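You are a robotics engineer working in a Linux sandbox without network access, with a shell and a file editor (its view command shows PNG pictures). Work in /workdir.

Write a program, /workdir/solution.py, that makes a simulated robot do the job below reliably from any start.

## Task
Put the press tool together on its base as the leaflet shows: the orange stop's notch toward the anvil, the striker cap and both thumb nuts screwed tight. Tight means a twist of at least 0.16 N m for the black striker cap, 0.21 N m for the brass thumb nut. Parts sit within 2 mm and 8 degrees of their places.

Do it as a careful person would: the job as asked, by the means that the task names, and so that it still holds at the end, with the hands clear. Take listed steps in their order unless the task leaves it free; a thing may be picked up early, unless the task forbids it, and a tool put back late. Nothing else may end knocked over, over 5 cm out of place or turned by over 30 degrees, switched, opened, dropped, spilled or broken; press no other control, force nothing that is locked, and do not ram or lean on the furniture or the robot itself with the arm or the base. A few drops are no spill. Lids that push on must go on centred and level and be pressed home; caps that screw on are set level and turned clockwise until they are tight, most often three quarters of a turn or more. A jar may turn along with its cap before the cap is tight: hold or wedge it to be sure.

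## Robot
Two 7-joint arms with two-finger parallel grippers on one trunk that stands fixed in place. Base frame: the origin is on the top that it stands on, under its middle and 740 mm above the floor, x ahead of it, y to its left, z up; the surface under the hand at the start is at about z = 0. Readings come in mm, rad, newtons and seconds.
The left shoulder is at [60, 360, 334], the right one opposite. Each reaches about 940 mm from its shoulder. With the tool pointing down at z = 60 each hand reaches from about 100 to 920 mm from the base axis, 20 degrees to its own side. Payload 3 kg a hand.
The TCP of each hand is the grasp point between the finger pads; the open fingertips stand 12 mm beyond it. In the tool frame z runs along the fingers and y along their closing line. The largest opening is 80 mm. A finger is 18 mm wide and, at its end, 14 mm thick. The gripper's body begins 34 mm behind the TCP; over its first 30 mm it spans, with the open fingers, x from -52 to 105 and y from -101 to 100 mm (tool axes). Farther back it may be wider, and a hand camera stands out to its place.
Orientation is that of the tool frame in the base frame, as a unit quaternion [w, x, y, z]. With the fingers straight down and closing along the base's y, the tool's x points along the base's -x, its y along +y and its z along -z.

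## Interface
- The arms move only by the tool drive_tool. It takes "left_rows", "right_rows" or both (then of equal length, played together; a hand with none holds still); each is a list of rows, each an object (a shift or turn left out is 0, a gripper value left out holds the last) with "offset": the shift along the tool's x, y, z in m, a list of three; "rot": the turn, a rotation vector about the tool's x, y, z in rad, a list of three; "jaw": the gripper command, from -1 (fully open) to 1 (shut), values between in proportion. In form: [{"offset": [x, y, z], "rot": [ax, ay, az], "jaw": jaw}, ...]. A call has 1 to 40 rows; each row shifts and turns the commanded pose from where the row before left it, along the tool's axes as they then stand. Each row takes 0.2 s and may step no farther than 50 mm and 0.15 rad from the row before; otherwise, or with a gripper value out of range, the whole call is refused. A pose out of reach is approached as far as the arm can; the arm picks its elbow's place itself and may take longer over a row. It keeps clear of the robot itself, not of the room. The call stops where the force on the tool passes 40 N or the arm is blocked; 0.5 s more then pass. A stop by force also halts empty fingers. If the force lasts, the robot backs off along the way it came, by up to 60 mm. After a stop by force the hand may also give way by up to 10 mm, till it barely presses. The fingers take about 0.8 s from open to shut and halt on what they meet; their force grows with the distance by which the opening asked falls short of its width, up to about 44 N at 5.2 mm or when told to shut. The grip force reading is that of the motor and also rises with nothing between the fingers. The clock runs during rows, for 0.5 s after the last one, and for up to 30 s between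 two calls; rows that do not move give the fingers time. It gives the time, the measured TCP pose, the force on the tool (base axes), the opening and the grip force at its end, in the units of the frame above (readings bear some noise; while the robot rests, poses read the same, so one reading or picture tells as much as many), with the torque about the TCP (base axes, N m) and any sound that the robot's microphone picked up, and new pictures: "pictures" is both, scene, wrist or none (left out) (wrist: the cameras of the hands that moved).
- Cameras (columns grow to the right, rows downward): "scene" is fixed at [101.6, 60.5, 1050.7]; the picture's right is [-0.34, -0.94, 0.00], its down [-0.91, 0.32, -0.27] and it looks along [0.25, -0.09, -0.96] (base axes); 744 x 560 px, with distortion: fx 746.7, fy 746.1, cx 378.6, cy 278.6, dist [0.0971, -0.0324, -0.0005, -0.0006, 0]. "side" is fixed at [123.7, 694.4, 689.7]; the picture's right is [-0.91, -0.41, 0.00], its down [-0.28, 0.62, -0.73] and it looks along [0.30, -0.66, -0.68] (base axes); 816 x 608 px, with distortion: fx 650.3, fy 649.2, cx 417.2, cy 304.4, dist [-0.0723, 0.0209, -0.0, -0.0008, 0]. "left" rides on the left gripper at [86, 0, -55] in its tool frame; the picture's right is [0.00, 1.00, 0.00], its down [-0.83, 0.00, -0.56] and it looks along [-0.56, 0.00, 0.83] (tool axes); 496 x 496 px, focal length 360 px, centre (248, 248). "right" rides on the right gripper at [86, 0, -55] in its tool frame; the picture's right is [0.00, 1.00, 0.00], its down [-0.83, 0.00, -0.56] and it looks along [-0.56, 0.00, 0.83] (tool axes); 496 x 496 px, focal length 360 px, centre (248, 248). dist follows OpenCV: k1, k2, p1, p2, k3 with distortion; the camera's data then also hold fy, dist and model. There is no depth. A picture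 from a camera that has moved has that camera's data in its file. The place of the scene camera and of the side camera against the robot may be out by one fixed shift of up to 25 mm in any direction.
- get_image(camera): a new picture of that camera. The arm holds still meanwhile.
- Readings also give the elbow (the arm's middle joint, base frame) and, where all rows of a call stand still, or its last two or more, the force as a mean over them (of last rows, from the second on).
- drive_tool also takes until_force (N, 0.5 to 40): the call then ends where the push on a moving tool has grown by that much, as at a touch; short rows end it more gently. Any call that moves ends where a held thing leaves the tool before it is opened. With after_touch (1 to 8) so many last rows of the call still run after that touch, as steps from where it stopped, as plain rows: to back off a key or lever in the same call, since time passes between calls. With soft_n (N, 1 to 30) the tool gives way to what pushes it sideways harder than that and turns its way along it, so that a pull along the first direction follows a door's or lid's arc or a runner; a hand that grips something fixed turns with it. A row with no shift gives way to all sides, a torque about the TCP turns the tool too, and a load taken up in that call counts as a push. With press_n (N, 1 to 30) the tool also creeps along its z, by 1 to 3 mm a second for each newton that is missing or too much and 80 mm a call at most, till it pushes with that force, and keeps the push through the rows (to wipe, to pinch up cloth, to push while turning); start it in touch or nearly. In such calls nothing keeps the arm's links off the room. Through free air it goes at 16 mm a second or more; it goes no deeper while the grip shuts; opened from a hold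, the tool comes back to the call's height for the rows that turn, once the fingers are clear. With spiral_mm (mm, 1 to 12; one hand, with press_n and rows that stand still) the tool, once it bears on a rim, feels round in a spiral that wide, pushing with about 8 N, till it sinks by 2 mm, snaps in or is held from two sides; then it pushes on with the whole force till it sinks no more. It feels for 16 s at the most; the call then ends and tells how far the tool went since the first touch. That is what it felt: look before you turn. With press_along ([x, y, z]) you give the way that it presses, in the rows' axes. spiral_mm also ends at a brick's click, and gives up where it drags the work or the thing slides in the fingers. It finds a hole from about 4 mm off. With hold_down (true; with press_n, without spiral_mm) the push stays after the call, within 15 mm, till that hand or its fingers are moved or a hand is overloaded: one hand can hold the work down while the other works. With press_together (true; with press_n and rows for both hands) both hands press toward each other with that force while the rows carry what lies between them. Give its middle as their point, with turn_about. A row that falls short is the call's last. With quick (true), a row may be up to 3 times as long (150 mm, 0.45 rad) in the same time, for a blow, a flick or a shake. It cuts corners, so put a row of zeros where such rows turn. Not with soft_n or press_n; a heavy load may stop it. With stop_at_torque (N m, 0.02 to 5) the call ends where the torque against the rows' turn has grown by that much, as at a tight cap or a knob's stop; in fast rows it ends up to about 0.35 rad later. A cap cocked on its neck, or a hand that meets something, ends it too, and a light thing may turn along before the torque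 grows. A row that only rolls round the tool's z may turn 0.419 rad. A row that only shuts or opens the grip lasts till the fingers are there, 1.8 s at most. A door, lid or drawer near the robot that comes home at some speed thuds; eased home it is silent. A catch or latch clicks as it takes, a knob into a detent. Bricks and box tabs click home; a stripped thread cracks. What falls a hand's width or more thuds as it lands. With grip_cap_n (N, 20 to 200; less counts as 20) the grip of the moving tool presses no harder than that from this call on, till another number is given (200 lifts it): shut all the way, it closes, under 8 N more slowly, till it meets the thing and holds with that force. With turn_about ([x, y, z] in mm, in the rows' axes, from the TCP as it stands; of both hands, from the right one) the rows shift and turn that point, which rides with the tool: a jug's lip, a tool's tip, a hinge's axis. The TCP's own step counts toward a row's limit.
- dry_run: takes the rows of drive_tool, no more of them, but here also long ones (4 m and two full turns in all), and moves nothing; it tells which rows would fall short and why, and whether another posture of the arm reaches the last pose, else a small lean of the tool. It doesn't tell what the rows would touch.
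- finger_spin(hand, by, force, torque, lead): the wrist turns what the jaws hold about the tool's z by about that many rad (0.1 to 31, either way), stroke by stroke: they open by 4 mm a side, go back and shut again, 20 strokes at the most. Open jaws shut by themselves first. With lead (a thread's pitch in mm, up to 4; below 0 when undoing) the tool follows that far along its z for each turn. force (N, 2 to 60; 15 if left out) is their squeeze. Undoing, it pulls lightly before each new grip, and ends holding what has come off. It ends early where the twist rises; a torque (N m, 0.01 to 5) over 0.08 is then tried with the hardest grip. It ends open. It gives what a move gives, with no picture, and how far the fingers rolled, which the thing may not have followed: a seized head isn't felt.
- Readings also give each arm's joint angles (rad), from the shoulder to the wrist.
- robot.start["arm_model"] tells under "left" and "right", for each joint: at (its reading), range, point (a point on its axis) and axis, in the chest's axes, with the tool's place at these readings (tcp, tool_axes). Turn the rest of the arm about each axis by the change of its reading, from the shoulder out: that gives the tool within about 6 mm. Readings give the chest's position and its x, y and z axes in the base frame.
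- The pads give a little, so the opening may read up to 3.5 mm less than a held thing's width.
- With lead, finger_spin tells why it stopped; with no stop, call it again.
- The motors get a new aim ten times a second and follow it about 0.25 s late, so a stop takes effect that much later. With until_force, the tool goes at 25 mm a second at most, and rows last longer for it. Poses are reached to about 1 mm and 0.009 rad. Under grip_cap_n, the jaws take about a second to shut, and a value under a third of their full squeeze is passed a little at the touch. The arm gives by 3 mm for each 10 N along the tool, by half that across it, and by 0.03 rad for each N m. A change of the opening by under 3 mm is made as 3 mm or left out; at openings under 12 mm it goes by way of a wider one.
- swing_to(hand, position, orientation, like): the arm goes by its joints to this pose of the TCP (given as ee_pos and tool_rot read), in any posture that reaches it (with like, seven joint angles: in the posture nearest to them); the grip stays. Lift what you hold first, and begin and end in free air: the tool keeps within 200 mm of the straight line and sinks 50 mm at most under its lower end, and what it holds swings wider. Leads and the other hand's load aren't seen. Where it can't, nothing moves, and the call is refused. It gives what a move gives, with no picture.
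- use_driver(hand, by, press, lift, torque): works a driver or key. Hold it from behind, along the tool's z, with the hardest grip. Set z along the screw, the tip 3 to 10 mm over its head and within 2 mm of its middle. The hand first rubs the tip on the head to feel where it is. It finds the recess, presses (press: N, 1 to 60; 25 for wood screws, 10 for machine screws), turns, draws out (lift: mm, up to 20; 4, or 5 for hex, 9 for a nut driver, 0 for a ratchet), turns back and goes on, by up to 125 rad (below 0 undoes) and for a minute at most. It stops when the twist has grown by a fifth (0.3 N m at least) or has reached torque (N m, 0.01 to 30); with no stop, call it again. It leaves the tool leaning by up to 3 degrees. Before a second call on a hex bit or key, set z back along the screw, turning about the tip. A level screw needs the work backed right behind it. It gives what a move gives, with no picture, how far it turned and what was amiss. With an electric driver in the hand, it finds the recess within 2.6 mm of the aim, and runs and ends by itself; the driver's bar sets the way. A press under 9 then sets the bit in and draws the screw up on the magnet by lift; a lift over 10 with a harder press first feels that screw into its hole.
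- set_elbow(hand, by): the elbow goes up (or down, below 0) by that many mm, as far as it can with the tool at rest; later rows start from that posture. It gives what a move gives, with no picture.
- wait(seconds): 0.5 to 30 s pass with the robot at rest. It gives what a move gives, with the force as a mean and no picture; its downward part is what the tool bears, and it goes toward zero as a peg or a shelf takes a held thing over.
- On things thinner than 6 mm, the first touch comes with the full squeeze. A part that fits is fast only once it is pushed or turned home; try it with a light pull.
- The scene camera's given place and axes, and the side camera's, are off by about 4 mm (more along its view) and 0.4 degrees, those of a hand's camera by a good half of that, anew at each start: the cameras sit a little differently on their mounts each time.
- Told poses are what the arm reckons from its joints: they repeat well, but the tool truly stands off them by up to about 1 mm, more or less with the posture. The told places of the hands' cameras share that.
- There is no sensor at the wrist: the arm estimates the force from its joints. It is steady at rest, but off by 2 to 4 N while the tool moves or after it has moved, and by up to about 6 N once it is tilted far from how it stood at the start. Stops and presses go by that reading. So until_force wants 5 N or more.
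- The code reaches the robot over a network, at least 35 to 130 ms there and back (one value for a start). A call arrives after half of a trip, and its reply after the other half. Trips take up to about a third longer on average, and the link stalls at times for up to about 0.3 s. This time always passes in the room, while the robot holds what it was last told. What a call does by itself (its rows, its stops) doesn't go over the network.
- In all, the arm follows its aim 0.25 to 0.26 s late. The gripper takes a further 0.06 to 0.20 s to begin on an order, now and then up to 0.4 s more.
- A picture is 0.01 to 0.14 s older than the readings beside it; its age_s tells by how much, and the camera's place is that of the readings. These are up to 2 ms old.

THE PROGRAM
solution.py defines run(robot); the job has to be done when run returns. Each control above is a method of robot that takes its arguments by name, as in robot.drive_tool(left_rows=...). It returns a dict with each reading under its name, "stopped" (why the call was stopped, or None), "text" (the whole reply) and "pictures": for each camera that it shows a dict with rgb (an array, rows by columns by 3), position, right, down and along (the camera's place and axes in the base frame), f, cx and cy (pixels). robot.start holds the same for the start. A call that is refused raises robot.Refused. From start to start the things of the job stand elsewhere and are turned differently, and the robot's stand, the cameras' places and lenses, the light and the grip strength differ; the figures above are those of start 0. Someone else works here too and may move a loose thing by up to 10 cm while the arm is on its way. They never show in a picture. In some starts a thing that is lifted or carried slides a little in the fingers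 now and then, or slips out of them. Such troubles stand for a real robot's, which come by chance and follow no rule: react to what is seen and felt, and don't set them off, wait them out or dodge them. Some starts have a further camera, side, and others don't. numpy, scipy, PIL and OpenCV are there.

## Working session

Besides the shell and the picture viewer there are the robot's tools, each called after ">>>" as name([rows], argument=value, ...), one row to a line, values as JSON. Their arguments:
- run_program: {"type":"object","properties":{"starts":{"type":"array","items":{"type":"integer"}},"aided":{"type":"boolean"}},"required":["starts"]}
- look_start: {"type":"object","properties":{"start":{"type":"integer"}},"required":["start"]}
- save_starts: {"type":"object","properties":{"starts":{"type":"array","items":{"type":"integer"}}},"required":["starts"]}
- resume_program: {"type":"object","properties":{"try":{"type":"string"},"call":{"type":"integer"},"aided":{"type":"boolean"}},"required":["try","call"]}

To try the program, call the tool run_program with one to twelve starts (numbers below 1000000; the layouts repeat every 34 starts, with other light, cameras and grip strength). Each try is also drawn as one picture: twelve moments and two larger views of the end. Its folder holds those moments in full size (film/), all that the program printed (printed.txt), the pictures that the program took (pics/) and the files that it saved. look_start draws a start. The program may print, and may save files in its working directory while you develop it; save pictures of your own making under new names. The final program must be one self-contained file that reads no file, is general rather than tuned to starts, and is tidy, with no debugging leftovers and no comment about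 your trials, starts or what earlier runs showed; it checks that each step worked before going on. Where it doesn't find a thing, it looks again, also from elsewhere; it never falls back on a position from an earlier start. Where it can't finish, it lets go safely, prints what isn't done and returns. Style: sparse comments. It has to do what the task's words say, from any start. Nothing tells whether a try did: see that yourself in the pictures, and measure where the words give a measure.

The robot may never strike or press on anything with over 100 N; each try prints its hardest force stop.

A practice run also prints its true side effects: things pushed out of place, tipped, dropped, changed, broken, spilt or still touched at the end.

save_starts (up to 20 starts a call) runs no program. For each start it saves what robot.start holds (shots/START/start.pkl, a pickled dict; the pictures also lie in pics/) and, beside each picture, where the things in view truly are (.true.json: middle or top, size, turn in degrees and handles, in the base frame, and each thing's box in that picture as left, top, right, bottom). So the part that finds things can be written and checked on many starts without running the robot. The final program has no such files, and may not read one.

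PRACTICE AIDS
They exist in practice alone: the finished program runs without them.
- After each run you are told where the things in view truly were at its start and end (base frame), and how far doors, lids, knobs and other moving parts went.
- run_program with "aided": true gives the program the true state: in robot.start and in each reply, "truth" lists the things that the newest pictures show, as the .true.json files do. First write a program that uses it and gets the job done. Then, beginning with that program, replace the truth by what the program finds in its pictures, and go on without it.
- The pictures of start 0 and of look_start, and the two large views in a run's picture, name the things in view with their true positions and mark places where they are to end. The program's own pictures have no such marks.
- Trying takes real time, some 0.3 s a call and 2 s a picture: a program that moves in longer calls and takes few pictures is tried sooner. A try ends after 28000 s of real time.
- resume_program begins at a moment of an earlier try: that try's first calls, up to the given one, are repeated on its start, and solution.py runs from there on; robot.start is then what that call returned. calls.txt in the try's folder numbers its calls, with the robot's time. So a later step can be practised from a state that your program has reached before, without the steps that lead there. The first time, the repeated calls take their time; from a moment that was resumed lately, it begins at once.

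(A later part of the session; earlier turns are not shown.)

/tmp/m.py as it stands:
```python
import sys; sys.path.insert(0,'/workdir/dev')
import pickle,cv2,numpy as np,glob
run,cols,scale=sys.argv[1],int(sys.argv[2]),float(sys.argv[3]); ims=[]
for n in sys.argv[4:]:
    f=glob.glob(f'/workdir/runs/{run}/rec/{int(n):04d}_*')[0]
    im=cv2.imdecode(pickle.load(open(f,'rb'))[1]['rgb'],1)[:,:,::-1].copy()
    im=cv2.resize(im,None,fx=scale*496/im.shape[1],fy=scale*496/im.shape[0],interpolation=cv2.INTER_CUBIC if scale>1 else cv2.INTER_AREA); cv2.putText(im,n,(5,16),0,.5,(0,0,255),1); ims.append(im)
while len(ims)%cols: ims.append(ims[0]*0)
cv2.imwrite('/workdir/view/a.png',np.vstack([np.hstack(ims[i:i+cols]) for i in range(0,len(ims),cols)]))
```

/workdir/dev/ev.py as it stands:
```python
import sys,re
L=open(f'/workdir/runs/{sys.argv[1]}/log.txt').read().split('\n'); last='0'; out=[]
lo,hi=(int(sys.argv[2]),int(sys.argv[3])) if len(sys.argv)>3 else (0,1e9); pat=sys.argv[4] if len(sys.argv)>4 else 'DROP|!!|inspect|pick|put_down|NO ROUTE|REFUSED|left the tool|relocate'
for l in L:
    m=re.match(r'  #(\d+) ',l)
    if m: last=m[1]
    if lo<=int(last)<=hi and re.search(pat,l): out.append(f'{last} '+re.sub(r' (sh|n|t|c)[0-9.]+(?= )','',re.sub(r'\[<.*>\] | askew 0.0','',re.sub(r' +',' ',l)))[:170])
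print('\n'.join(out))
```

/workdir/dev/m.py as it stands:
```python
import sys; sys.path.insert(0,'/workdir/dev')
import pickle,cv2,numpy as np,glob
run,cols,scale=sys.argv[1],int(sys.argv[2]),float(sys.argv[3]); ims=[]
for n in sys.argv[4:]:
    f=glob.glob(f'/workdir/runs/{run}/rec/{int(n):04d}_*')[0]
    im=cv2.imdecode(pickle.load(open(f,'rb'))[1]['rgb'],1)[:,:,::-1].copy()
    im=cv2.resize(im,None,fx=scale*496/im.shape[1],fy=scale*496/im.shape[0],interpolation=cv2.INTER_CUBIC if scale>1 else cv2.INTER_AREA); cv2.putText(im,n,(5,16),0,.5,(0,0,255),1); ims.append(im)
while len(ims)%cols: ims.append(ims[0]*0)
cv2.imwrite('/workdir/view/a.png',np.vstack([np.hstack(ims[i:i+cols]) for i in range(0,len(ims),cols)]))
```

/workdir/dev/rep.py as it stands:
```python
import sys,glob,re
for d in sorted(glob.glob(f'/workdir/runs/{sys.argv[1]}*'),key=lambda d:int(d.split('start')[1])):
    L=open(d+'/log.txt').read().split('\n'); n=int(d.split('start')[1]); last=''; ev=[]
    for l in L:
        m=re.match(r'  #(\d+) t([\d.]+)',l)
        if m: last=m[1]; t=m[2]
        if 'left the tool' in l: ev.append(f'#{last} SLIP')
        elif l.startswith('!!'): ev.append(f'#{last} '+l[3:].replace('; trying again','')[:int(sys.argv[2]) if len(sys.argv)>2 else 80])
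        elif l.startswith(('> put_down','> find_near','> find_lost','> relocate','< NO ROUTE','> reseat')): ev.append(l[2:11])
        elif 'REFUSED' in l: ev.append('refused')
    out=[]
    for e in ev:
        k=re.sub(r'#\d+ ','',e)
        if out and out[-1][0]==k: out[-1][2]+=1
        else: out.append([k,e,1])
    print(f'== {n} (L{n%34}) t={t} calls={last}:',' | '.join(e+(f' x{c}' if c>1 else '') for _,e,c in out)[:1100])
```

>>> run_program(starts=[306,307,308,309,310,311,312,313,314,315,316,317], aided=true)

```text
start 306: the program ran to its end; ended at 760 s after 551 calls; force stops 0; side effects: none; picture: runs/035_start306/film.png
truly, at the start (base frame, mm): press tool base middle [385.0, 39.0, 61.0], turned 9.0 degrees; brass anvil middle [235.0, 134.0, 11.0], turned 51.0 degrees; steel dowel middle [276.0, -151.0, 23.0], turned -82.0 degrees; steel dowel middle [282.0, -191.0, 23.0], turned -82.0 degrees; orange back stop middle [384.0, 173.0, 6.0], turned -72.0 degrees; black stop collar middle [382.0, -77.0, 13.0], turned 141.0 degrees; blue die spring middle [473.0, -67.0, 16.0], turned 160.0 degrees; black stop collar middle [103.0, -113.0, 13.0], turned 34.0 degrees; blue die spring middle [231.0, 39.0, 16.0], turned -14.0 degrees; silver stripper plate middle [226.0, 273.0, 18.0], turned -89.0 degrees; red top plate middle [346.0, 291.0, 24.0], turned -12.0 degrees; steel punch middle [409.0, -376.0, 34.0], turned -122.0 degrees; black striker cap middle [431.0, -151.0, 16.0], turned 139.0 degrees; brass thumb nut middle [302.0, -326.0, 8.0], turned 110.0 degrees; brass thumb nut middle [606.0, -285.0, 8.0], turned -69.0 degrees; press tool leaflet middle [609.0, 7.0, 133.0], turned -92.0 degrees
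truly, at the end (base frame, mm): press tool base middle [385.0, 39.0, 61.0], turned 8.0 degrees; brass anvil middle [385.0, 39.0, 25.0], turned 59.0 degrees; steel dowel middle [356.0, 72.0, 31.0], turned -97.0 degrees; steel dowel middle [404.0, 78.0, 31.0], turned -52.0 degrees; orange back stop middle [381.0, 73.0, 30.0], turned 8.0 degrees; black stop collar middle [325.0, 30.0, 37.0], turned 150.0 degrees; blue die spring middle [445.0, 47.0, 74.0], turned 168.0 degrees; black stop collar middle [444.0, 47.0, 37.0], turned 122.0 degrees; blue die spring middle [326.0, 31.0, 74.0], turned 8.0 degrees; silver stripper plate middle [385.0, 39.0, 54.0], turned 8.0 degrees; red top plate middle [385.0, 39.0, 100.0], turned 8.0 degrees; steel punch middle [385.0, 39.0, 85.0], turned -69.0 degrees; black striker cap middle [385.0, 39.0, 120.0], turned 162.0 degrees; brass thumb nut middle [325.0, 31.0, 112.0], turned 132.0 degrees; brass thumb nut middle [444.0, 48.0, 112.0], turned -34.0 degrees
The press tool is together.

start 307: the program ran to its end; ended at 962 s after 675 calls; force stops 0; side effects: none; picture: runs/035_start307/film.png
truly, at the start (base frame, mm): press tool base middle [187.0, 117.0, 61.0], turned -39.0 degrees; brass anvil middle [281.0, -141.0, 11.0], turned -52.0 degrees; steel dowel middle [372.0, -169.0, 23.0], turned -106.0 degrees; steel dowel middle [361.0, -208.0, 23.0], turned -106.0 degrees; orange back stop middle [300.0, -19.0, 6.0], turned 11.0 degrees; black stop collar middle [160.0, -219.0, 13.0], turned -55.0 degrees; blue die spring middle [212.0, -149.0, 16.0], turned -93.0 degrees; black stop collar middle [173.0, -35.0, 13.0], turned -113.0 degrees; blue die spring middle [252.0, -213.0, 16.0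], turned 132.0 degrees; silver stripper plate middle [358.0, 346.0, 18.0], turned -94.0 degrees; red top plate middle [463.0, 405.0, 20.0], turned -87.0 degrees; steel punch middle [395.0, -61.0, 34.0], turned -45.0 degrees; black striker cap middle [275.0, -351.0, 16.0], turned 29.0 degrees; brass thumb nut middle [449.0, -294.0, 8.0], turned -152.0 degrees; brass thumb nut middle [444.0, -204.0, 8.0], turned 34.0 degrees; press tool leaflet middle [590.0, -47.0, 133.0], turned -88.0 degrees
truly, at the end (base frame, mm): press tool base middle [186.0, 116.0, 61.0], turned -39.0 degrees; brass anvil middle [187.0, 116.0, 25.0], turned 89.0 degrees; steel dowel middle [190.0, 159.0, 31.0], turned -31.0 degrees; steel dowel middle [228.0, 129.0, 31.0], turned -70.0 degrees; orange back stop middle [207.0, 142.0, 30.0], turned -39.0 degrees; black stop collar middle [233.0, 78.0, 37.0], turned 161.0 degrees; blue die spring middle [139.0, 154.0, 74.0], turned 104.0 degrees; black stop collar middle [140.0, 153.0, 37.0], turned -77.0 degrees; blue die spring middle [232.0, 78.0, 74.0], turned -177.0 degrees; silver stripper plate middle [186.0, 116.0, 54.0], turned -39.0 degrees; red top plate middle [186.0, 116.0, 100.0], turned -39.0 degrees; steel punch middle [186.0, 115.0, 85.0], turned -8.0 degrees; black striker cap middle [186.0, 116.0, 120.0], turned -40.0 degrees; brass thumb nut middle [233.0, 78.0, 112.0], turned -124.0 degrees; brass thumb nut middle [140.0, 154.0, 112.0], turned 71.0 degrees
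The press tool is together.

start 308: the program ran to its end; ended at 989 s after 638 calls; force stops 0; side effects: none; picture: runs/035_start308/film.png
truly, at the start (base frame, mm): press tool base middle [352.0, -446.0, 61.0], turned -84.0 degrees; brass anvil middle [383.0, -632.0, 11.0], turned -88.0 degrees; steel dowel middle [335.0, -699.0, 23.0], turned -115.0 degrees; steel dowel middle [319.0, -736.0, 23.0], turned -115.0 degrees; orange back stop middle [461.0, -294.0, 6.0], turned 58.0 degrees; black stop collar middle [210.0, -375.0, 13.0], turned -154.0 degrees; blue die spring middle [134.0, -632.0, 16.0], turned -75.0 degrees; black stop collar middle [469.0, -589.0, 13.0], turned 97.0 degrees; blue die spring middle [465.0, -402.0, 16.0], turned -81.0 degrees; silver stripper plate middle [237.0, -140.0, 18.0], turned -88.0 degrees; red top plate middle [410.0, -269.0, 18.0], turned 174.0 degrees; steel punch middle [105.0, -743.0, 34.0], turned 52.0 degrees; black striker cap middle [486.0, -724.0, 16.0], turned -35.0 degrees; brass thumb nut middle [133.0, -456.0, 8.0], turned -130.0 degrees; brass thumb nut middle [220.0, -446.0, 8.0], turned -27.0 degrees; press tool leaflet middle [609.0, -373.0, 133.0], turned -89.0 degrees
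truly, at the end (base frame, mm): press tool base middle [351.0, -446.0, 61.0], turned -84.0 degrees; brass anvil middle [351.0, -446.0, 25.0], turned 83.0 degrees; steel dowel middle [385.0, -418.0, 31.0], turned 141.0 degrees; steel dowel middle [390.0, -466.0, 31.0], turned -51.0 degrees; orange back stop middle [385.0, -443.0, 30.0], turned -84.0 degrees; black stop collar middle [345.0, -386.0, 37.0], turned -132.0 degrees; blue die spring middle [358.0, -506.0, 74.0], turned -24.0 degrees; black stop collar middle [358.0, -505.0, 37.0], turned 118.0 degrees; blue die spring middle [344.0, -386.0, 74.0], turned -76.0 degrees; silver stripper plate middle [352.0, -446.0, 54.0], turned 96.0 degrees; red top plate middle [351.0, -446.0, 100.0], turned -84.0 degrees; steel punch middle [351.0, -446.0, 85.0], turned 117.0 degrees; black striker cap middle [351.0, -446.0, 120.0], turned 3.0 degrees; brass thumb nut middle [358.0, -506.0, 112.0], turned -142.0 degrees; brass thumb nut middle [345.0, -386.0, 112.0], turned 77.0 degrees
The press tool is together.

start 309: the program ran to its end; ended at 821 s after 568 calls; force stops 0; side effects: none; picture: runs/035_start309/film.png
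truly, at the start (base frame, mm): press tool base middle [306.0, 30.0, 61.0], turned -89.0 degrees; brass anvil middle [76.0, -118.0, 11.0], turned 47.0 degrees; steel dowel middle [466.0, -138.0, 23.0], turned -86.0 degrees; steel dowel middle [469.0, -178.0, 23.0], turned -86.0 degrees; orange back stop middle [108.0, 178.0, 6.0], turned -173.0 degrees; black stop collar middle [157.0, -261.0, 13.0], turned -48.0 degrees; blue die spring middle [343.0, 185.0, 16.0], turned 134.0 degrees; black stop collar middle [368.0, -115.0, 13.0], turned 102.0 degrees; blue die spring middle [150.0, -28.0, 16.0], turned 58.0 degrees; silver stripper plate middle [379.0, 365.0, 18.0], turned -97.0 degrees; red top plate middle [506.0, 415.0, 20.0], turned 96.0 degrees; steel punch middle [342.0, -223.0, 34.0], turned -20.0 degrees; black striker cap middle [217.0, -120.0, 16.0], turned -135.0 degrees; brass thumb nut middle [277.0, -203.0, 8.0], turned 173.0 degrees; brass thumb nut middle [404.0, 113.0, 8.0], turned 47.0 degrees; press tool leaflet middle [610.0, 58.0, 133.0], turned -90.0 degrees
truly, at the end (base frame, mm): press tool base middle [306.0, 31.0, 61.0], turned -88.0 degrees; brass anvil middle [306.0, 31.0, 25.0], turned 139.0 degrees; steel dowel middle [341.0, 56.0, 31.0], turned -133.0 degrees; steel dowel middle [342.0, 8.0, 31.0], turned -73.0 degrees; orange back stop middle [340.0, 32.0, 30.0], turned -88.0 degrees; black stop collar middle [307.0, -29.0, 37.0], turned -165.0 degrees; blue die spring middle [304.0, 90.0, 74.0], turned 128.0 degrees; black stop collar middle [304.0, 91.0, 37.0], turned 120.0 degrees; blue die spring middle [308.0, -29.0, 74.0], turned 56.0 degrees; silver stripper plate middle [306.0, 30.0, 54.0], turned -88.0 degrees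; red top plate middle [305.0, 31.0, 100.0], turned -89.0 degrees; steel punch middle [306.0, 31.0, 85.0], turned 11.0 degrees; black striker cap middle [305.0, 31.0, 120.0], turned -118.0 degrees; brass thumb nut middle [307.0, -29.0, 112.0], turned 158.0 degrees; brass thumb nut middle [304.0, 91.0, 112.0], turned -4.0 degrees
The press tool is together.

start 310: the program ran to its end; ended at 816 s after 551 calls; force stops 1, the hardest at 40 N; side effects: none; picture: runs/035_start310/film.png
truly, at the start (base frame, mm): press tool base middle [265.0, 12.0, 61.0], turned -90.0 degrees; brass anvil middle [329.0, -138.0, 11.0], turned 170.0 degrees; steel dowel middle [335.0, -313.0, 23.0], turned -60.0 degrees; steel dowel middle [355.0, -347.0, 23.0], turned -60.0 degrees; orange back stop middle [379.0, -48.0, 6.0], turned 61.0 degrees; black stop collar middle [316.0, 202.0, 13.0], turned 45.0 degrees; blue die spring middle [80.0, -100.0, 16.0], turned 139.0 degrees; black stop collar middle [162.0, -78.0, 13.0], turned 53.0 degrees; blue die spring middle [407.0, 110.0, 16.0], turned -154.0 degrees; silver stripper plate middle [221.0, 298.0, 18.0], turned -79.0 degrees; red top plate middle [133.0, 148.0, 10.0], turned -11.0 degrees; steel punch middle [141.0, -281.0, 34.0], turned -73.0 degrees; black striker cap middle [346.0, -227.0, 16.0], turned -111.0 degrees; brass thumb nut middle [184.0, -162.0, 8.0], turned -137.0 degrees; brass thumb nut middle [273.0, -176.0, 8.0], turned 167.0 degrees; press tool leaflet middle [550.0, -61.0, 133.0], turned -91.0 degrees
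truly, at the end (base frame, mm): press tool base middle [265.0, 12.0, 61.0], turned -90.0 degrees; brass anvil middle [264.0, 12.0, 25.0], turned -160.0 degrees; steel dowel middle [301.0, 36.0, 31.0], turned 0.0 degrees; steel dowel middle [301.0, -12.0, 31.0], turned -44.0 degrees; orange back stop middle [299.0, 13.0, 30.0], turned -90.0 degrees; black stop collar middle [264.0, 72.0, 37.0], turned 46.0 degrees; blue die spring middle [266.0, -48.0, 74.0], turned -160.0 degrees; black stop collar middle [265.0, -48.0, 37.0], turned 83.0 degrees; blue die spring middle [264.0, 72.0, 74.0], turned -139.0 degrees; silver stripper plate middle [265.0, 12.0, 54.0], turned 91.0 degrees; red top plate middle [265.0, 12.0, 100.0], turned -90.0 degrees; steel punch middle [265.0, 12.0, 85.0], turned -73.0 degrees; black striker cap middle [265.0, 12.0, 120.0], turned -82.0 degrees; brass thumb nut middle [265.0, -48.0, 112.0], turned -161.0 degrees; brass thumb nut middle [264.0, 72.0, 112.0], turned 153.0 degrees
The press tool is together.

start 311: the program ran to its end; ended at 828 s after 539 calls; force stops 0; side effects: none; picture: runs/035_start311/film.png
truly, at the start (base frame, mm): press tool base middle [306.0, 27.0, 61.0], turned 79.0 degrees; brass anvil middle [290.0, 192.0, 11.0], turned -178.0 degrees; steel dowel middle [442.0, -175.0, 23.0], turned -104.0 degrees; steel dowel middle [433.0, -214.0, 23.0], turned -104.0 degrees; orange back stop middle [117.0, 133.0, 6.0], turned -7.0 degrees; black stop collar middle [578.0, -361.0, 13.0], turned 62.0 degrees; blue die spring middle [190.0, 55.0, 16.0], turned 15.0 degrees; black stop collar middle [224.0, -191.0, 13.0], turned 83.0 degrees; blue die spring middle [411.0, -92.0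, 16.0], turned 5.0 degrees; silver stripper plate middle [261.0, 383.0, 18.0], turned -98.0 degrees; red top plate middle [462.0, 129.0, 10.0], turned 98.0 degrees; steel punch middle [179.0, -281.0, 34.0], turned 165.0 degrees; black striker cap middle [288.0, -141.0, 16.0], turned 134.0 degrees; brass thumb nut middle [429.0, -8.0, 8.0], turned -145.0 degrees; brass thumb nut middle [358.0, -348.0, 8.0], turned 99.0 degrees; press tool leaflet middle [626.0, 41.0, 133.0], turned -89.0 degrees
truly, at the end (base frame, mm): press tool base middle [305.0, 28.0, 61.0], turned 80.0 degrees; brass anvil middle [305.0, 28.0, 25.0], turned 156.0 degrees; steel dowel middle [265.0, 11.0, 31.0], turned -131.0 degrees; steel dowel middle [274.0, 58.0, 31.0], turned -70.0 degrees; orange back stop middle [272.0, 34.0, 30.0], turned 80.0 degrees; black stop collar middle [316.0, 87.0, 37.0], turned 131.0 degrees; blue die spring middle [316.0, 87.0, 74.0], turned 11.0 degrees; black stop collar middle [294.0, -31.0, 37.0], turned 103.0 degrees; blue die spring middle [294.0, -32.0, 74.0], turned 27.0 degrees; silver stripper plate middle [305.0, 27.0, 54.0], turned -101.0 degrees; red top plate middle [305.0, 28.0, 100.0], turned 79.0 degrees; black striker cap middle [305.0, 28.0, 120.0], turned 139.0 degrees; brass thumb nut middle [294.0, -31.0, 112.0], turned -130.0 degrees; brass thumb nut middle [316.0, 87.0, 112.0], turned 65.0 degrees
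The press tool is together.

start 312: the program ran to its end; ended at 924 s after 640 calls; force stops 0; side effects: none; picture: runs/035_start312/film.png
truly, at the start (base frame, mm): press tool base middle [293.0, -200.0, 61.0], turned 179.0 degrees; brass anvil middle [257.0, -42.0, 11.0], turned 67.0 degrees; steel dowel middle [388.0, -367.0, 23.0], turned -77.0 degrees; steel dowel middle [397.0, -406.0, 23.0], turned -77.0 degrees; orange back stop middle [330.0, 39.0, 6.0], turned 56.0 degrees; black stop collar middle [355.0, -83.0, 13.0], turned 4.0 degrees; blue die spring middle [454.0, -237.0, 16.0], turned -44.0 degrees; black stop collar middle [149.0, 46.0, 13.0], turned 138.0 degrees; blue die spring middle [314.0, -371.0, 16.0], turned 89.0 degrees; silver stripper plate middle [236.0, 267.0, 18.0], turned -99.0 degrees; red top plate middle [408.0, 282.0, 19.0], turned 158.0 degrees; steel punch middle [502.0, -258.0, 34.0], turned 169.0 degrees; black striker cap middle [273.0, -434.0, 16.0], turned 154.0 degrees; brass thumb nut middle [211.0, -376.0, 8.0], turned 98.0 degrees; brass thumb nut middle [146.0, -82.0, 8.0], turned 113.0 degrees; press tool leaflet middle [616.0, 7.0, 133.0], turned -94.0 degrees
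truly, at the end (base frame, mm): press tool base middle [293.0, -200.0, 61.0], turned 178.0 degrees; brass anvil middle [293.0, -199.0, 25.0], turned 81.0 degrees; steel dowel middle [316.0, -236.0, 31.0], turned -106.0 degrees; steel dowel middle [268.0, -235.0, 31.0], turned 148.0 degrees; orange back stop middle [292.0, -233.0, 30.0], turned 178.0 degrees; black stop collar middle [353.0, -201.0, 37.0], turned 2.0 degrees; blue die spring middle [353.0, -202.0, 74.0], turned -30.0 degrees; black stop collar middle [233.0, -198.0, 37.0], turned 136.0 degrees; blue die spring middle [233.0, -198.0, 74.0], turned 111.0 degrees; silver stripper plate middle [292.0, -200.0, 54.0], turned -2.0 degrees; red top plate middle [293.0, -200.0, 100.0], turned -2.0 degrees; steel punch middle [293.0, -200.0, 85.0], turned 153.0 degrees; black striker cap middle [293.0, -200.0, 120.0], turned -178.0 degrees; brass thumb nut middle [353.0, -202.0, 112.0], turned -21.0 degrees; brass thumb nut middle [233.0, -198.0, 112.0], turned 97.0 degrees
The press tool is together.

start 313: the program ran to its end; ended at 906 s after 580 calls; force stops 0; side effects: none; picture: runs/035_start313/film.png
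truly, at the start (base frame, mm): press tool base middle [341.0, 59.0, 61.0], turned 152.0 degrees; brass anvil middle [180.0, 76.0, 11.0], turned 139.0 degrees; steel dowel middle [358.0, -254.0, 23.0], turned -94.0 degrees; steel dowel middle [355.0, -294.0, 23.0], turned -94.0 degrees; orange back stop middle [220.0, -88.0, 6.0], turned 42.0 degrees; black stop collar middle [419.0, -112.0, 13.0], turned 21.0 degrees; blue die spring middle [90.0, -185.0, 16.0], turned 24.0 degrees; black stop collar middle [157.0, -19.0, 13.0], turned -174.0 degrees; blue die spring middle [447.0, -413.0, 16.0], turned 98.0 degrees; silver stripper plate middle [234.0, 315.0, 18.0], turned -92.0 degrees; red top plate middle [382.0, 294.0, 24.0], turned 70.0 degrees; steel punch middle [155.0, -266.0, 34.0], turned -75.0 degrees; black striker cap middle [541.0, -252.0, 16.0], turned 131.0 degrees; brass thumb nut middle [89.0, 55.0, 8.0], turned -8.0 degrees; brass thumb nut middle [340.0, -148.0, 8.0], turned -25.0 degrees; press tool leaflet middle [599.0, 55.0, 133.0], turned -99.0 degrees
truly, at the end (base frame, mm): press tool base middle [340.0, 58.0, 61.0], turned 152.0 degrees; brass anvil middle [340.0, 58.0, 25.0], turned 96.0 degrees; steel dowel middle [345.0, 16.0, 31.0], turned -148.0 degrees; steel dowel middle [302.0, 38.0, 31.0], turned -85.0 degrees; orange back stop middle [324.0, 29.0, 30.0], turned 152.0 degrees; black stop collar middle [393.0, 30.0, 37.0], turned 38.0 degrees; blue die spring middle [393.0, 30.0, 74.0], turned 116.0 degrees; black stop collar middle [287.0, 86.0, 37.0], turned 174.0 degrees; blue die spring middle [287.0, 86.0, 74.0], turned 175.0 degrees; silver stripper plate middle [340.0, 58.0, 54.0], turned -28.0 degrees; red top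 plate middle [340.0, 58.0, 100.0], turned -28.0 degrees; steel punch middle [340.0, 58.0, 85.0], turned -179.0 degrees; black striker cap middle [340.0, 58.0, 120.0], turned -180.0 degrees; brass thumb nut middle [287.0, 86.0, 112.0], turned -45.0 degrees; brass thumb nut middle [393.0, 30.0, 112.0], turned -8.0 degrees
The press tool is together.

start 314: the program ran to its end; ended at 836 s after 542 calls; force stops 0; side effects: none; picture: runs/035_start314/film.png
truly, at the start (base frame, mm): press tool base middle [209.0, 119.0, 61.0], turned -128.0 degrees; brass anvil middle [330.0, -112.0, 11.0], turned 49.0 degrees; steel dowel middle [422.0, -229.0, 23.0], turned -94.0 degrees; steel dowel middle [419.0, -269.0, 23.0], turned -94.0 degrees; orange back stop middle [397.0, 104.0, 6.0], turned -167.0 degrees; black stop collar middle [340.0, 192.0, 13.0], turned 137.0 degrees; blue die spring middle [144.0, -65.0, 16.0], turned -28.0 degrees; black stop collar middle [545.0, -311.0, 13.0], turned 0.0 degrees; blue die spring middle [340.0, 51.0, 16.0], turned 41.0 degrees; silver stripper plate middle [286.0, 317.0, 18.0], turned -63.0 degrees; red top plate middle [430.0, 333.0, 23.0], turned 167.0 degrees; steel punch middle [194.0, -75.0, 34.0], turned -24.0 degrees; black striker cap middle [242.0, -150.0, 16.0], turned 87.0 degrees; brass thumb nut middle [336.0, -190.0, 8.0], turned 21.0 degrees; brass thumb nut middle [228.0, -272.0, 8.0], turned -91.0 degrees; press tool leaflet middle [603.0, 50.0, 133.0], turned -89.0 degrees
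truly, at the end (base frame, mm): press tool base middle [209.0, 119.0, 61.0], turned -128.0 degrees; brass anvil middle [209.0, 119.0, 25.0], turned 85.0 degrees; steel dowel middle [252.0, 115.0, 31.0], turned 7.0 degrees; steel dowel middle [222.0, 78.0, 31.0], turned -39.0 degrees; orange back stop middle [236.0, 97.0, 30.0], turned -128.0 degrees; black stop collar middle [246.0, 166.0, 37.0], turned 143.0 degrees; blue die spring middle [172.0, 72.0, 74.0], turned 174.0 degrees; black stop collar middle [172.0, 72.0, 37.0], turned 67.0 degrees; blue die spring middle [246.0, 166.0, 74.0], turned 74.0 degrees; silver stripper plate middle [209.0, 119.0, 54.0], turned -129.0 degrees; red top plate middle [209.0, 119.0, 100.0], turned -129.0 degrees; steel punch middle [209.0, 119.0, 85.0], turned 0.0 degrees; black striker cap middle [209.0, 119.0, 120.0], turned -102.0 degrees; brass thumb nut middle [246.0, 166.0, 112.0], turned 11.0 degrees; brass thumb nut middle [172.0, 72.0, 112.0], turned 82.0 degrees
The press tool is together.

start 315: the program ran to its end; ended at 964 s after 687 calls; force stops 0; side effects: none; picture: runs/035_start315/film.png
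truly, at the start (base frame, mm): press tool base middle [358.0, 26.0, 61.0], turned -99.0 degrees; brass anvil middle [216.0, 45.0, 11.0], turned -140.0 degrees; steel dowel middle [279.0, -196.0, 23.0], turned -88.0 degrees; steel dowel middle [280.0, -236.0, 23.0], turned -88.0 degrees; orange back stop middle [131.0, 94.0, 6.0], turned 178.0 degrees; black stop collar middle [459.0, -141.0, 13.0], turned 129.0 degrees; blue die spring middle [348.0, -253.0, 16.0], turned -67.0 degrees; black stop collar middle [207.0, -19.0, 13.0], turned -7.0 degrees; blue die spring middle [286.0, -369.0, 16.0], turned -53.0 degrees; silver stripper plate middle [283.0, 255.0, 18.0], turned -97.0 degrees; red top plate middle [438.0, 223.0, 24.0], turned -68.0 degrees; steel punch middle [113.0, -179.0, 34.0], turned 120.0 degrees; black striker cap middle [467.0, -31.0, 16.0], turned 173.0 degrees; brass thumb nut middle [214.0, -321.0, 8.0], turned -89.0 degrees; brass thumb nut middle [433.0, -246.0, 8.0], turned 101.0 degrees; press tool leaflet middle [619.0, -17.0, 133.0], turned -90.0 degrees
truly, at the end (base frame, mm): press tool base middle [358.0, 27.0, 61.0], turned -99.0 degrees; brass anvil middle [357.0, 27.0, 25.0], turned -149.0 degrees; steel dowel middle [397.0, 45.0, 31.0], turned -25.0 degrees; steel dowel middle [389.0, -3.0, 31.0], turned -39.0 degrees; orange back stop middle [391.0, 21.0, 30.0], turned -100.0 degrees; black stop collar middle [348.0, -32.0, 37.0], turned 149.0 degrees; blue die spring middle [368.0, 85.0, 74.0], turned -31.0 degrees; black stop collar middle [367.0, 86.0, 37.0], turned -16.0 degrees; blue die spring middle [348.0, -32.0, 74.0], turned -17.0 degrees; silver stripper plate middle [358.0, 27.0, 54.0], turned -99.0 degrees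; red top plate middle [357.0, 27.0, 100.0], turned -100.0 degrees; steel punch middle [358.0, 27.0, 85.0], turned 36.0 degrees; black striker cap middle [357.0, 27.0, 120.0], turned -166.0 degrees; brass thumb nut middle [348.0, -32.0, 112.0], turned -26.0 degrees; brass thumb nut middle [367.0, 86.0, 112.0], turned 106.0 degrees
The press tool is together.

start 316: the program ran to its end; ended at 844 s after 591 calls; force stops 0; side effects: none; picture: runs/035_start316/film.png
truly, at the start (base frame, mm): press tool base middle [327.0, 118.0, 61.0], turned 74.0 degrees; brass anvil middle [315.0, -343.0, 11.0], turned -38.0 degrees; steel dowel middle [326.0, -167.0, 23.0], turned -85.0 degrees; steel dowel middle [329.0, -207.0, 23.0], turned -85.0 degrees; orange back stop middle [117.0, 107.0, 6.0], turned 95.0 degrees; black stop collar middle [397.0, -14.0, 13.0], turned 42.0 degrees; blue die spring middle [220.0, -183.0, 16.0], turned -62.0 degrees; black stop collar middle [234.0, -68.0, 13.0], turned 85.0 degrees; blue die spring middle [440.0, -277.0, 16.0], turned 179.0 degrees; silver stripper plate middle [229.0, 374.0, 18.0], turned -80.0 degrees; red top plate middle [423.0, 314.0, 10.0], turned -94.0 degrees; steel punch middle [259.0, -297.0, 34.0], turned 153.0 degrees; black striker cap middle [181.0, -243.0, 16.0], turned 179.0 degrees; brass thumb nut middle [447.0, 58.0, 8.0], turned -5.0 degrees; brass thumb nut middle [417.0, -127.0, 8.0], turned 74.0 degrees; press tool leaflet middle [624.0, 21.0, 133.0], turned -88.0 degrees
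truly, at the end (base frame, mm): press tool base middle [327.0, 118.0, 61.0], turned 74.0 degrees; brass anvil middle [327.0, 119.0, 25.0], turned -25.0 degrees; steel dowel middle [285.0, 105.0, 31.0], turned -30.0 degrees; steel dowel middle [299.0, 152.0, 31.0], turned -76.0 degrees; orange back stop middle [293.0, 128.0, 30.0], turned 74.0 degrees; black stop collar middle [310.0, 61.0, 37.0], turned 65.0 degrees; blue die spring middle [310.0, 61.0, 74.0], turned -40.0 degrees; black stop collar middle [343.0, 176.0, 37.0], turned 97.0 degrees; blue die spring middle [343.0, 176.0, 74.0], turned -145.0 degrees; silver stripper plate middle [327.0, 118.0, 54.0], turned -106.0 degrees; red top plate middle [327.0, 119.0, 100.0], turned -106.0 degrees; steel punch middle [327.0, 118.0, 85.0], turned 62.0 degrees; black striker cap middle [327.0, 119.0, 120.0], turned 133.0 degrees; brass thumb nut middle [310.0, 61.0, 112.0], turned -21.0 degrees; brass thumb nut middle [343.0, 176.0, 112.0], turned 76.0 degrees
The press tool is together.

start 317: the program ran to its end; ended at 1118 s after 687 calls; force stops 0; side effects: none; picture: runs/035_start317/film.png
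truly, at the start (base frame, mm): press tool base middle [339.0, -436.0, 61.0], turned -88.0 degrees; brass anvil middle [240.0, -387.0, 11.0], turned -79.0 degrees; steel dowel middle [339.0, -677.0, 23.0], turned -86.0 degrees; steel dowel middle [342.0, -717.0, 23.0], turned -86.0 degrees; orange back stop middle [233.0, -49.0, 6.0], turned 17.0 degrees; black stop collar middle [431.0, -712.0, 13.0], turned 174.0 degrees; blue die spring middle [125.0, -760.0, 16.0], turned 179.0 degrees; black stop collar middle [103.0, -584.0, 13.0], turned -117.0 degrees; blue die spring middle [390.0, -290.0, 16.0], turned -150.0 degrees; silver stripper plate middle [240.0, -186.0, 18.0], turned -95.0 degrees; red top plate middle [413.0, -176.0, 23.0], turned -168.0 degrees; steel punch middle [302.0, -593.0, 34.0], turned 72.0 degrees; black striker cap middle [118.0, -668.0, 16.0], turned -78.0 degrees; brass thumb nut middle [209.0, -476.0, 8.0], turned 132.0 degrees; brass thumb nut middle [187.0, -875.0, 8.0], turned 166.0 degrees; yellow flat plunger middle [368.0, 37.0, 21.0], turned -90.0 degrees
truly, at the end (base frame, mm): press tool base middle [338.0, -436.0, 61.0], turned -88.0 degrees; brass anvil middle [339.0, -436.0, 25.0], turned -92.0 degrees; steel dowel middle [373.0, -411.0, 31.0], turned -43.0 degrees; steel dowel middle [375.0, -459.0, 31.0], turned -28.0 degrees; orange back stop middle [372.0, -435.0, 30.0], turned -88.0 degrees; black stop collar middle [340.0, -496.0, 37.0], turned -140.0 degrees; blue die spring middle [340.0, -496.0, 74.0], turned -112.0 degrees; black stop collar middle [337.0, -376.0, 37.0], turned -41.0 degrees; blue die spring middle [336.0, -375.0, 74.0], turned -153.0 degrees; silver stripper plate middle [338.0, -436.0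, 54.0], turned -88.0 degrees; red top plate middle [338.0, -435.0, 100.0], turned -89.0 degrees; steel punch middle [338.0, -435.0, 85.0], turned 103.0 degrees; black striker cap middle [338.0, -435.0, 120.0], turned -24.0 degrees; brass thumb nut middle [336.0, -376.0, 112.0], turned -125.0 degrees; brass thumb nut middle [340.0, -496.0, 112.0], turned 175.0 degrees
The press tool is together.
```

```bash
cd /workdir; python3 dev/rep.py 035 150; grep "height_over_seat.*<punch" runs/035_start311/log.txt | cut -c1-160;  grep -n "passed its limit" runs/035_start310/log.txt | cut -c1-160
```

```text
== 306 (L0) t=759.6 calls=551: #551 The press tool is together.
== 307 (L1) t=961.8 calls=675: refused x16 | #95 SLIP | #95 the dowel is not in the fingers | find_lost | refused | #675 The press tool is together.
== 308 (L2) t=989.1 calls=638: put_down  | find_near | #638 The press tool is together.
== 309 (L3) t=821.3 calls=568: #568 The press tool is together.
== 310 (L4) t=816.0 calls=551: refused | #551 The press tool is together.
== 311 (L5) t=827.6 calls=539: #539 The press tool is together.
== 312 (L6) t=923.7 calls=640: relocate_ | #274 the cap slid in the fingers | #360 the nut did not go in | #362 the nut slid in the fingers | put_down  | #640 The press tool is together.
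== 313 (L7) t=905.5 calls=580: #580 The press tool is together.
== 314 (L8) t=836.1 calls=542: find_near | #542 The press tool is together.
== 315 (L9) t=964.1 calls=687: #101 SLIP | #101 the stop is not in the fingers | find_lost | #223 the spring slid in the fingers | #244 SLIP | #244 the plate is not in the fingers | find_lost | #266 the plate slid in the fingers | #687 The press tool is together.
== 316 (L10) t=843.7 calls=591: #591 The press tool is together.
== 317 (L11) t=1117.7 calls=687: #234 the plate slid in the fingers | find_near | refused | #687 The press tool is together.
< height_over_seat -> 0.23 <punch [305.9  27.7  85.2] tilt 0 s0.54 sh0.70 n60 t0.95 c0.29 err [-0.1  0.7 -0.8] true tilt 0> <punch [305.9  27.7  85.2] tilt 0 s0
214:  #127 t232.0 drive r [264.8  72.4  88. ] F [-1.8 -3.6  1.3] Tz -0.11 gap 25.4 43.4 {'press_n': 12, 'spiral_mm': 3} the force on the tool passed its limit a
```

```bash
cd /workdir; sed -n 204,222p runs/035_start310/log.txt | cut -c1-190; echo; grep -n "REFUSED" runs/035_start307/log.txt | cut -c1-230 | head -4; echo; python3 dev/ev.py 035_start312 352 366 | cut -c1-190
```

```text
  #122 t223.1 swing r [263.2  72.4 166.2] F [ 0.6 -0.6 -0.6] Tz -0.06 gap 25.4 43.3   
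  #123 pic right
< HELD collar true-grasp [-0.2  0.4 -0.8] tilt 0 seen-true [ 0.1 -0.4  0.3] tilt 0 sh 0.91
< find_load -> None 0.0s
< find_base -> True <base [264.8  12.5  60.8] tilt 0 s0.90 sh0.90 n368 t0.77 c0.07 err [-0.2  0.5 -0.2] true tilt 0> 0.2s
  #124 t224.5 drive r [265.   72.8 151.6] F [ 0.1 -1.  -0.3] Tz -0.01 gap 25.4 43.2   
  #125 pic right
< HELD collar true-grasp [ 0.  -0.2 -0.4] tilt 0 seen-true [-0.1  0.2 -0.1] tilt 0 sh 0.92
< find_load -> None 0.0s
  #126 t226.8 drive r [265.1  72.6 125.9] F [ 1.4 -1.9  0.5] Tz -0.11 gap 25.4 42.7 {'until_force': 10} the force on the tool changed by as much as was asked; the c 
  #127 t232.0 drive r [264.8  72.4  88. ] F [-1.8 -3.6  1.3] Tz -0.11 gap 25.4 43.4 {'press_n': 12, 'spiral_mm': 3} the force on the tool passed its limit at 40 N (the readings 
< insert -> True 0.0s
  #128 t233.0 drive r [264.8  72.4  88. ] F [-1.1 -2.2 -0.5] Tz -0.11 gap 34.4 0.0   
  #129 t234.4 drive r [264.9  72.8 165.3] F [ 1.  -1.1 -0.2] Tz -0.01 gap 34.4 0.1   
  #130 pic right
< find_base -> True <base [264.4  12.4  60.8] tilt 0 s0.90 sh0.90 n354 t0.75 c0.06 err [-0.6  0.4 -0.2] true tilt 0> 0.2s
< height_over_seat -> 0.89 <collar [264.2  72.7  37.9] tilt 0 s0.62 sh0.85 n35 t0.95 c0.40 err [-0.8  0.7  0.9] true tilt 0> <collar [264.3  72.7  36.9] tilt 0 s0.55 sh0.80 n33 t0.95 c0.40 e
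< measure -> 0.89 0.4s
< direct_pick -> [leg(left 1.1 gap 48) grip(26 0.0 askew 0.0 lie 0) leg(left 1.2 gap 34)] 2.0s

48:  #29 REFUSED swing_to it found no way there; nothing moved [337.  405.  174.6] [1.42, 1.09, -0.3, 0.83, -0.03, 1.16, 1.3]
50:  #31 REFUSED swing_to it found no way there; nothing moved [337.  405.  174.6] [1.42, 1.09, -0.3, 0.83, -0.03, 1.16, 1.3]
52:  #33 REFUSED swing_to it found no way there; nothing moved [337.  405.  174.6] [1.42, 1.09, -0.3, 0.83, -0.03, 1.16, 1.3]
54:  #35 REFUSED swing_to it found no way there; nothing moved [337.  405.  174.6] [1.42, 1.09, -0.3, 0.83, -0.03, 1.16, 1.3]

360 !! the nut did not go in; trying again
363 !! the nut slid in the fingers; trying again
364 > put_down left
364 < direct_pick -> [leg(right 0.5 gap 54) grip(32 0.0 lie 0) leg(right 1.7 gap 40)] 0.1s
```

```bash
cd /workdir; awk '/#352 /,/#366 /' runs/035_start312/log.txt | cut -c1-200; awk '/#268 /,/#275 /' runs/035_start312/log.txt | cut -c1-200;  grep -B4 -A8 "relocate_base" runs/035_start312/log.txt | cut -c1-200
```

```text
  #352 pic left
< HELD nut true-grasp [-4.1 -0.7  3.6] tilt 1 seen-true [ 2.5  0.6 -1.9] tilt 1 sh 0.64
< find_load -> None 0.6s
< find_base -> True <base [ 292.8 -200.4   60.8] tilt 0 s0.46 sh0.80 n189 t0.81 c0.02 err [-0.2 -0.4 -0.2] true tilt 0> 0.2s
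  #353 t550.6 drive l [ 355.8 -202.1  148.1] F [-1.6  0.   0.4] Tz 0.21 gap 31.1 28.2   
  #354 pic left
< HELD nut true-grasp [-4.6 -0.5  3.9] tilt 1 seen-true [ 2.9  0.2 -2.1] tilt 0 sh 0.63
< find_load -> None 0.0s
  #355 t551.7 drive l [ 354.6 -201.7  147.4] F [-1.2 -0.3  0.4] Tz 0.16 gap 31.1 28.0   
  #356 t552.9 drive l [ 354.8 -202.1  144. ] F [-1.5 -1.5  1.3] Tz 0.26 gap 30.8 28.4 {'until_force': 10} the force on the tool changed by as much as was asked; the c 
  #357 t558.1 drive l [ 354.7 -200.9  139.2] F [0.  0.  4.2] Tz 0.31 gap 29.1 28.3 {'press_n': 12, 'spiral_mm': 3} it sank and bears again, or is held from two sides; the comm 
  #358 t559.2 drive l [ 354.8 -201.   138.9] F [-0.6  0.8  1.6] Tz 0.3 gap 29.1 28.3 {'until_force': 10} the force on the tool changed by as much as was asked; the c 
  #359 t564.5 drive l [ 357.1 -202.7  138.3] F [-1.1  1.5  1. ] Tz 0.23 gap 29.1 27.4 {'press_n': 12, 'spiral_mm': 3} it sank and bears again, or is held from two sides; the comm 
< insert -> False 0.0s
  #360 t565.3 drive l [ 356.7 -202.7  161.5] F [-0.5 -0.3 -0.3] Tz 0.14 gap 29.1 28.0   
!! the nut did not go in; trying again
> recover seat:nut
  #361 t566.9 wait r [ 528.6 -359.6  625.3] F [-2.1  1.7 -1.1] Tz 0.05 gap 34.2 0.1 {'seconds': 1.0}  
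> deliver left seat:nut
  #362 t567.8 swing l [ 353.4 -201.3  161. ] F [ 0.3  0.5 -0.7] Tz 0.26 gap 29.1 27.7   
  #363 pic left
< HELD nut true-grasp [-4.2 -0.7  4.6] tilt 21 seen-true [ 4.   0.3 -4.5] tilt 15 sh 0.52
< find_load -> None 0.7s
!! the nut slid in the fingers; trying again
> recover seat:nut
  #364 t570.3 wait r [ 528.5 -359.7  625.3] F [-2.2  1.7 -0.9] Tz 0.03 gap 34.2 0.1 {'seconds': 1.0}  
> deliver left seat:nut
> put_down left
< direct_pick -> [leg(right 0.5 gap 54) grip(32 0.0 askew 0.0 lie 0) leg(right 1.7 gap 40)] 0.1s
  #365 t572.4 swing l [313.  -45.3 129.5] F [-1.1 -2.8 -0.5] Tz 0.08 gap 29.1 27.9   
  #366 t573.4 swing l [313.  -45.8  77.4] F [-1.2 -0.4  0.6] Tz 0.4 gap 29.1 28.0   
  #268 pic left
< find_part -> True <cap [ 276.1 -428.9   16. ] tilt 0 s0.27 sh0.27 n104 t0.81 c0.20 err [3.1 5.1 0. ] true tilt 0> 0.1s
  #269 t439.8 drive l [ 275.4 -429.5   20. ] F [-0.9 -1.9  2. ] Tz 0.1 gap 60.2 0.1   
  #270 t440.6 drive l [ 275.5 -429.5   20. ] F [ 0.1 -2.8  0.5] Tz 0.1 gap 60.2 0.0   
  #271 t441.8 drive l [ 275.5 -429.6   20.1] F [ 0.3 -3.3  0.4] Tz 0.11 gap 37.2 28.4   
  #272 t443.0 drive l [ 282.6 -418.3   76. ] F [ 1.2 -2.1 -2.9] Tz 0.07 gap 37.2 27.7   
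> deliver left seat:cap
  #273 t444.6 swing l [ 385.6 -357.3  157.8] F [ 0.1 -1.9 -1. ] Tz 0.16 gap 37.2 28.4   
  #274 t446.8 swing l [ 292.1 -200.   157. ] F [-0.3 -3.2 -2.1] Tz 0.17 gap 37.2 27.9   
  #275 pic left
  #86 pic left
< HELD dowel true-grasp [ 1.8 -0.8 -0.3] tilt 0 seen-true [-1.5  0.9  0.5] tilt 1 sh 0.84
< find_load -> None 0.0s
< find_base -> False <base [ 291.4 -200.6   60.8] tilt 0 s0.23 sh0.38 n201 t0.86 c0.09 err [-1.6 -0.6 -0.2] true tilt 0> 0.2s
> relocate_base
  #87 t175.6 swing l [ 379.3 -207.4  320.6] F [-1.7 -2.2  0.2] Tz 0.06 gap 7.3 28.2   
  #88 t177.4 swing l [ 401.1 -108.8  542.9] F [-1.9 -1.9 -2.5] Tz 0.15 gap 7.3 27.7   
  #89 t178.7 swing l [525.8 115.5 587.3] F [-1.6 -2.  -1.6] Tz 0.05 gap 7.3 28.2   
  #90 t180.2 swing l [528.2 360.6 625.9] F [-0.4 -1.5 -0.3] Tz 0.22 gap 7.3 28.0   
  #91 t184.2 swing r [ 423.  -275.6  292.5] F [-0.4  0.3 -0.6] Tz 0.02 gap 80.1 0.0   
  #92 pic right
> deliver left seat:dowel
  #93 t190.0 swing r [ 528.3 -360.1  626.3] F [-1.7 -0.9 -0.7] Tz -0.03 gap 80.1 0.0   
```

```bash
cd /workdir; grep "find_part" runs/035_start312/log.txt | cut -c13-140 | tail -14; awk '/#261 /,/#268 /' runs/035_start312/log.txt | cut -c1-170; python3 dev/m.py 035_start312 2 1.1 265 268
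```

```text
-> True <spring [ 315.1 -369.5   16. ] tilt 0 s0.70 sh0.70 n84 t0.97 c0.00 err [1.1 1.5 0. ] true tilt 0> 0.1s
-> True <spring [ 317.2 -369.5   16. ] tilt 0 s0.55 sh0.55 n92 t0.93 c0.03 err [3.2 1.5 0. ] true tilt 0> 0.1s
-> True <plate [409.6 280.1  18.9] tilt 24 s0.69 sh0.77 n254 t0.94 c0.10 err [ 1.6 -1.9 -0.1] true tilt 24> <plate [409.6 280.1 
-> True <plate [409.9 280.5  18.7] tilt 25 s0.80 sh0.80 n254 t0.93 c0.08 err [ 1.9 -1.5 -0.3] true tilt 24> 0.1s
-> True <punch [ 501.9 -258.4   33.5] tilt 0 s0.67 sh0.67 n122 t1.00 c0.00 err [-0.1 -0.4 -0.5] true tilt 0> 0.1s
-> True <punch [ 502.2 -258.5   33.5] tilt 0 s0.75 sh0.75 n140 t1.00 c0.02 err [ 0.2 -0.5 -0.5] true tilt 0> 0.1s
-> True <cap [ 274.6 -431.8   16. ] tilt 0 s0.41 sh0.41 n104 t0.92 c0.00 err [1.6 2.2 0. ] true tilt 0> 0.1s
-> True <cap [ 276.1 -428.9   16. ] tilt 0 s0.27 sh0.27 n104 t0.81 c0.20 err [3.1 5.1 0. ] true tilt 0> 0.1s
-> True <nut [ 214.5 -374.4    8. ] tilt 0 s0.46 sh0.46 n80 t0.91 c0.00 err [3.5 1.6 0. ] true tilt 0> 0.1s
-> True <nut [ 216.8 -374.4    8. ] tilt 0 s0.31 sh0.31 n93 t0.67 c0.12 err [5.8 1.6 0. ] true tilt 0> 0.1s
-> True <nut [295.9 -35.6   8. ] tilt 0 s0.91 sh0.91 n74 t0.99 c0.01 err [-0.1  0.4  0. ] true tilt 0> 0.1s
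-> True <nut [295.9 -35.5   8. ] tilt 0 s0.68 sh0.68 n79 t0.94 c0.02 err [-0.1  0.5  0. ] true tilt 0> 0.1s
-> True <nut [146.8 -83.3   8. ] tilt 0 s0.81 sh0.81 n74 t0.99 c0.02 err [ 0.8 -1.3  0. ] true tilt 0> 0.1s
-> True <nut [148.  -83.2   8. ] tilt 0 s0.76 sh0.76 n76 t0.95 c0.12 err [ 2.  -1.2  0. ] true tilt 0> 0.1s
  #261 pic left
< find_base -> True <base [ 292.1 -200.5   60.8] tilt 0 s0.69 sh0.86 n276 t0.61 c0.05 err [-0.9 -0.5 -0.2] true tilt 0> 0.3s
< height_over_seat -> 0.18 <punch [ 291.8 -200.6   85.2] tilt 0 s0.64 sh0.76 n59 t0.94 c0.41 err [-0.2 -0.6 -0.8] true tilt 0> <punch [ 291.9 -200.6   85.3] tilt 0 s0.64 
< measure -> 0.18 0.5s
< direct_pick -> [leg(left 1.5 gap 60) grip(38 1.7 askew 0.0 lie 0) leg(left 0.7 gap 46)] 2.8s
> pick <cap [ 272.9 -434.6   16. ] tilt 0 s0.90 sh0.90 n302 t0.95 c0.00 err [-0.1 -0.6  0. ] true tilt 0> leg(left 1.5 gap 60) grip(38 1.7 askew 0.0 lie 0) leg(left 0.7 g
  #262 t431.6 drive l [ 292.2 -200.3  197. ] F [-2.  -0.5 -2.6] Tz 0.03 gap 60.2 0.0   
  #263 t434.0 swing l [ 340.6 -367.7  146.1] F [-1.4 -1.9  0. ] Tz 0.16 gap 60.2 0.1   
  #264 t435.4 swing l [ 281.  -421.6   75.9] F [ 0.7 -0.5  0.3] Tz 0.23 gap 60.2 0.1   
  #265 pic left
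< find_part -> True <cap [ 274.6 -431.8   16. ] tilt 0 s0.41 sh0.41 n104 t0.92 c0.00 err [1.6 2.2 0. ] true tilt 0> 0.1s
  #266 t437.0 drive l [ 275.5 -432.4   45.7] F [-0.9 -0.6  0.3] Tz 0.33 gap 60.2 0.0   
  #267 t438.6 drive l [ 274.9 -431.5   19.8] F [-1.1 -1.4  1.6] Tz 0.15 gap 60.2 0.1 {'until_force': 12}  
  #268 pic left
```

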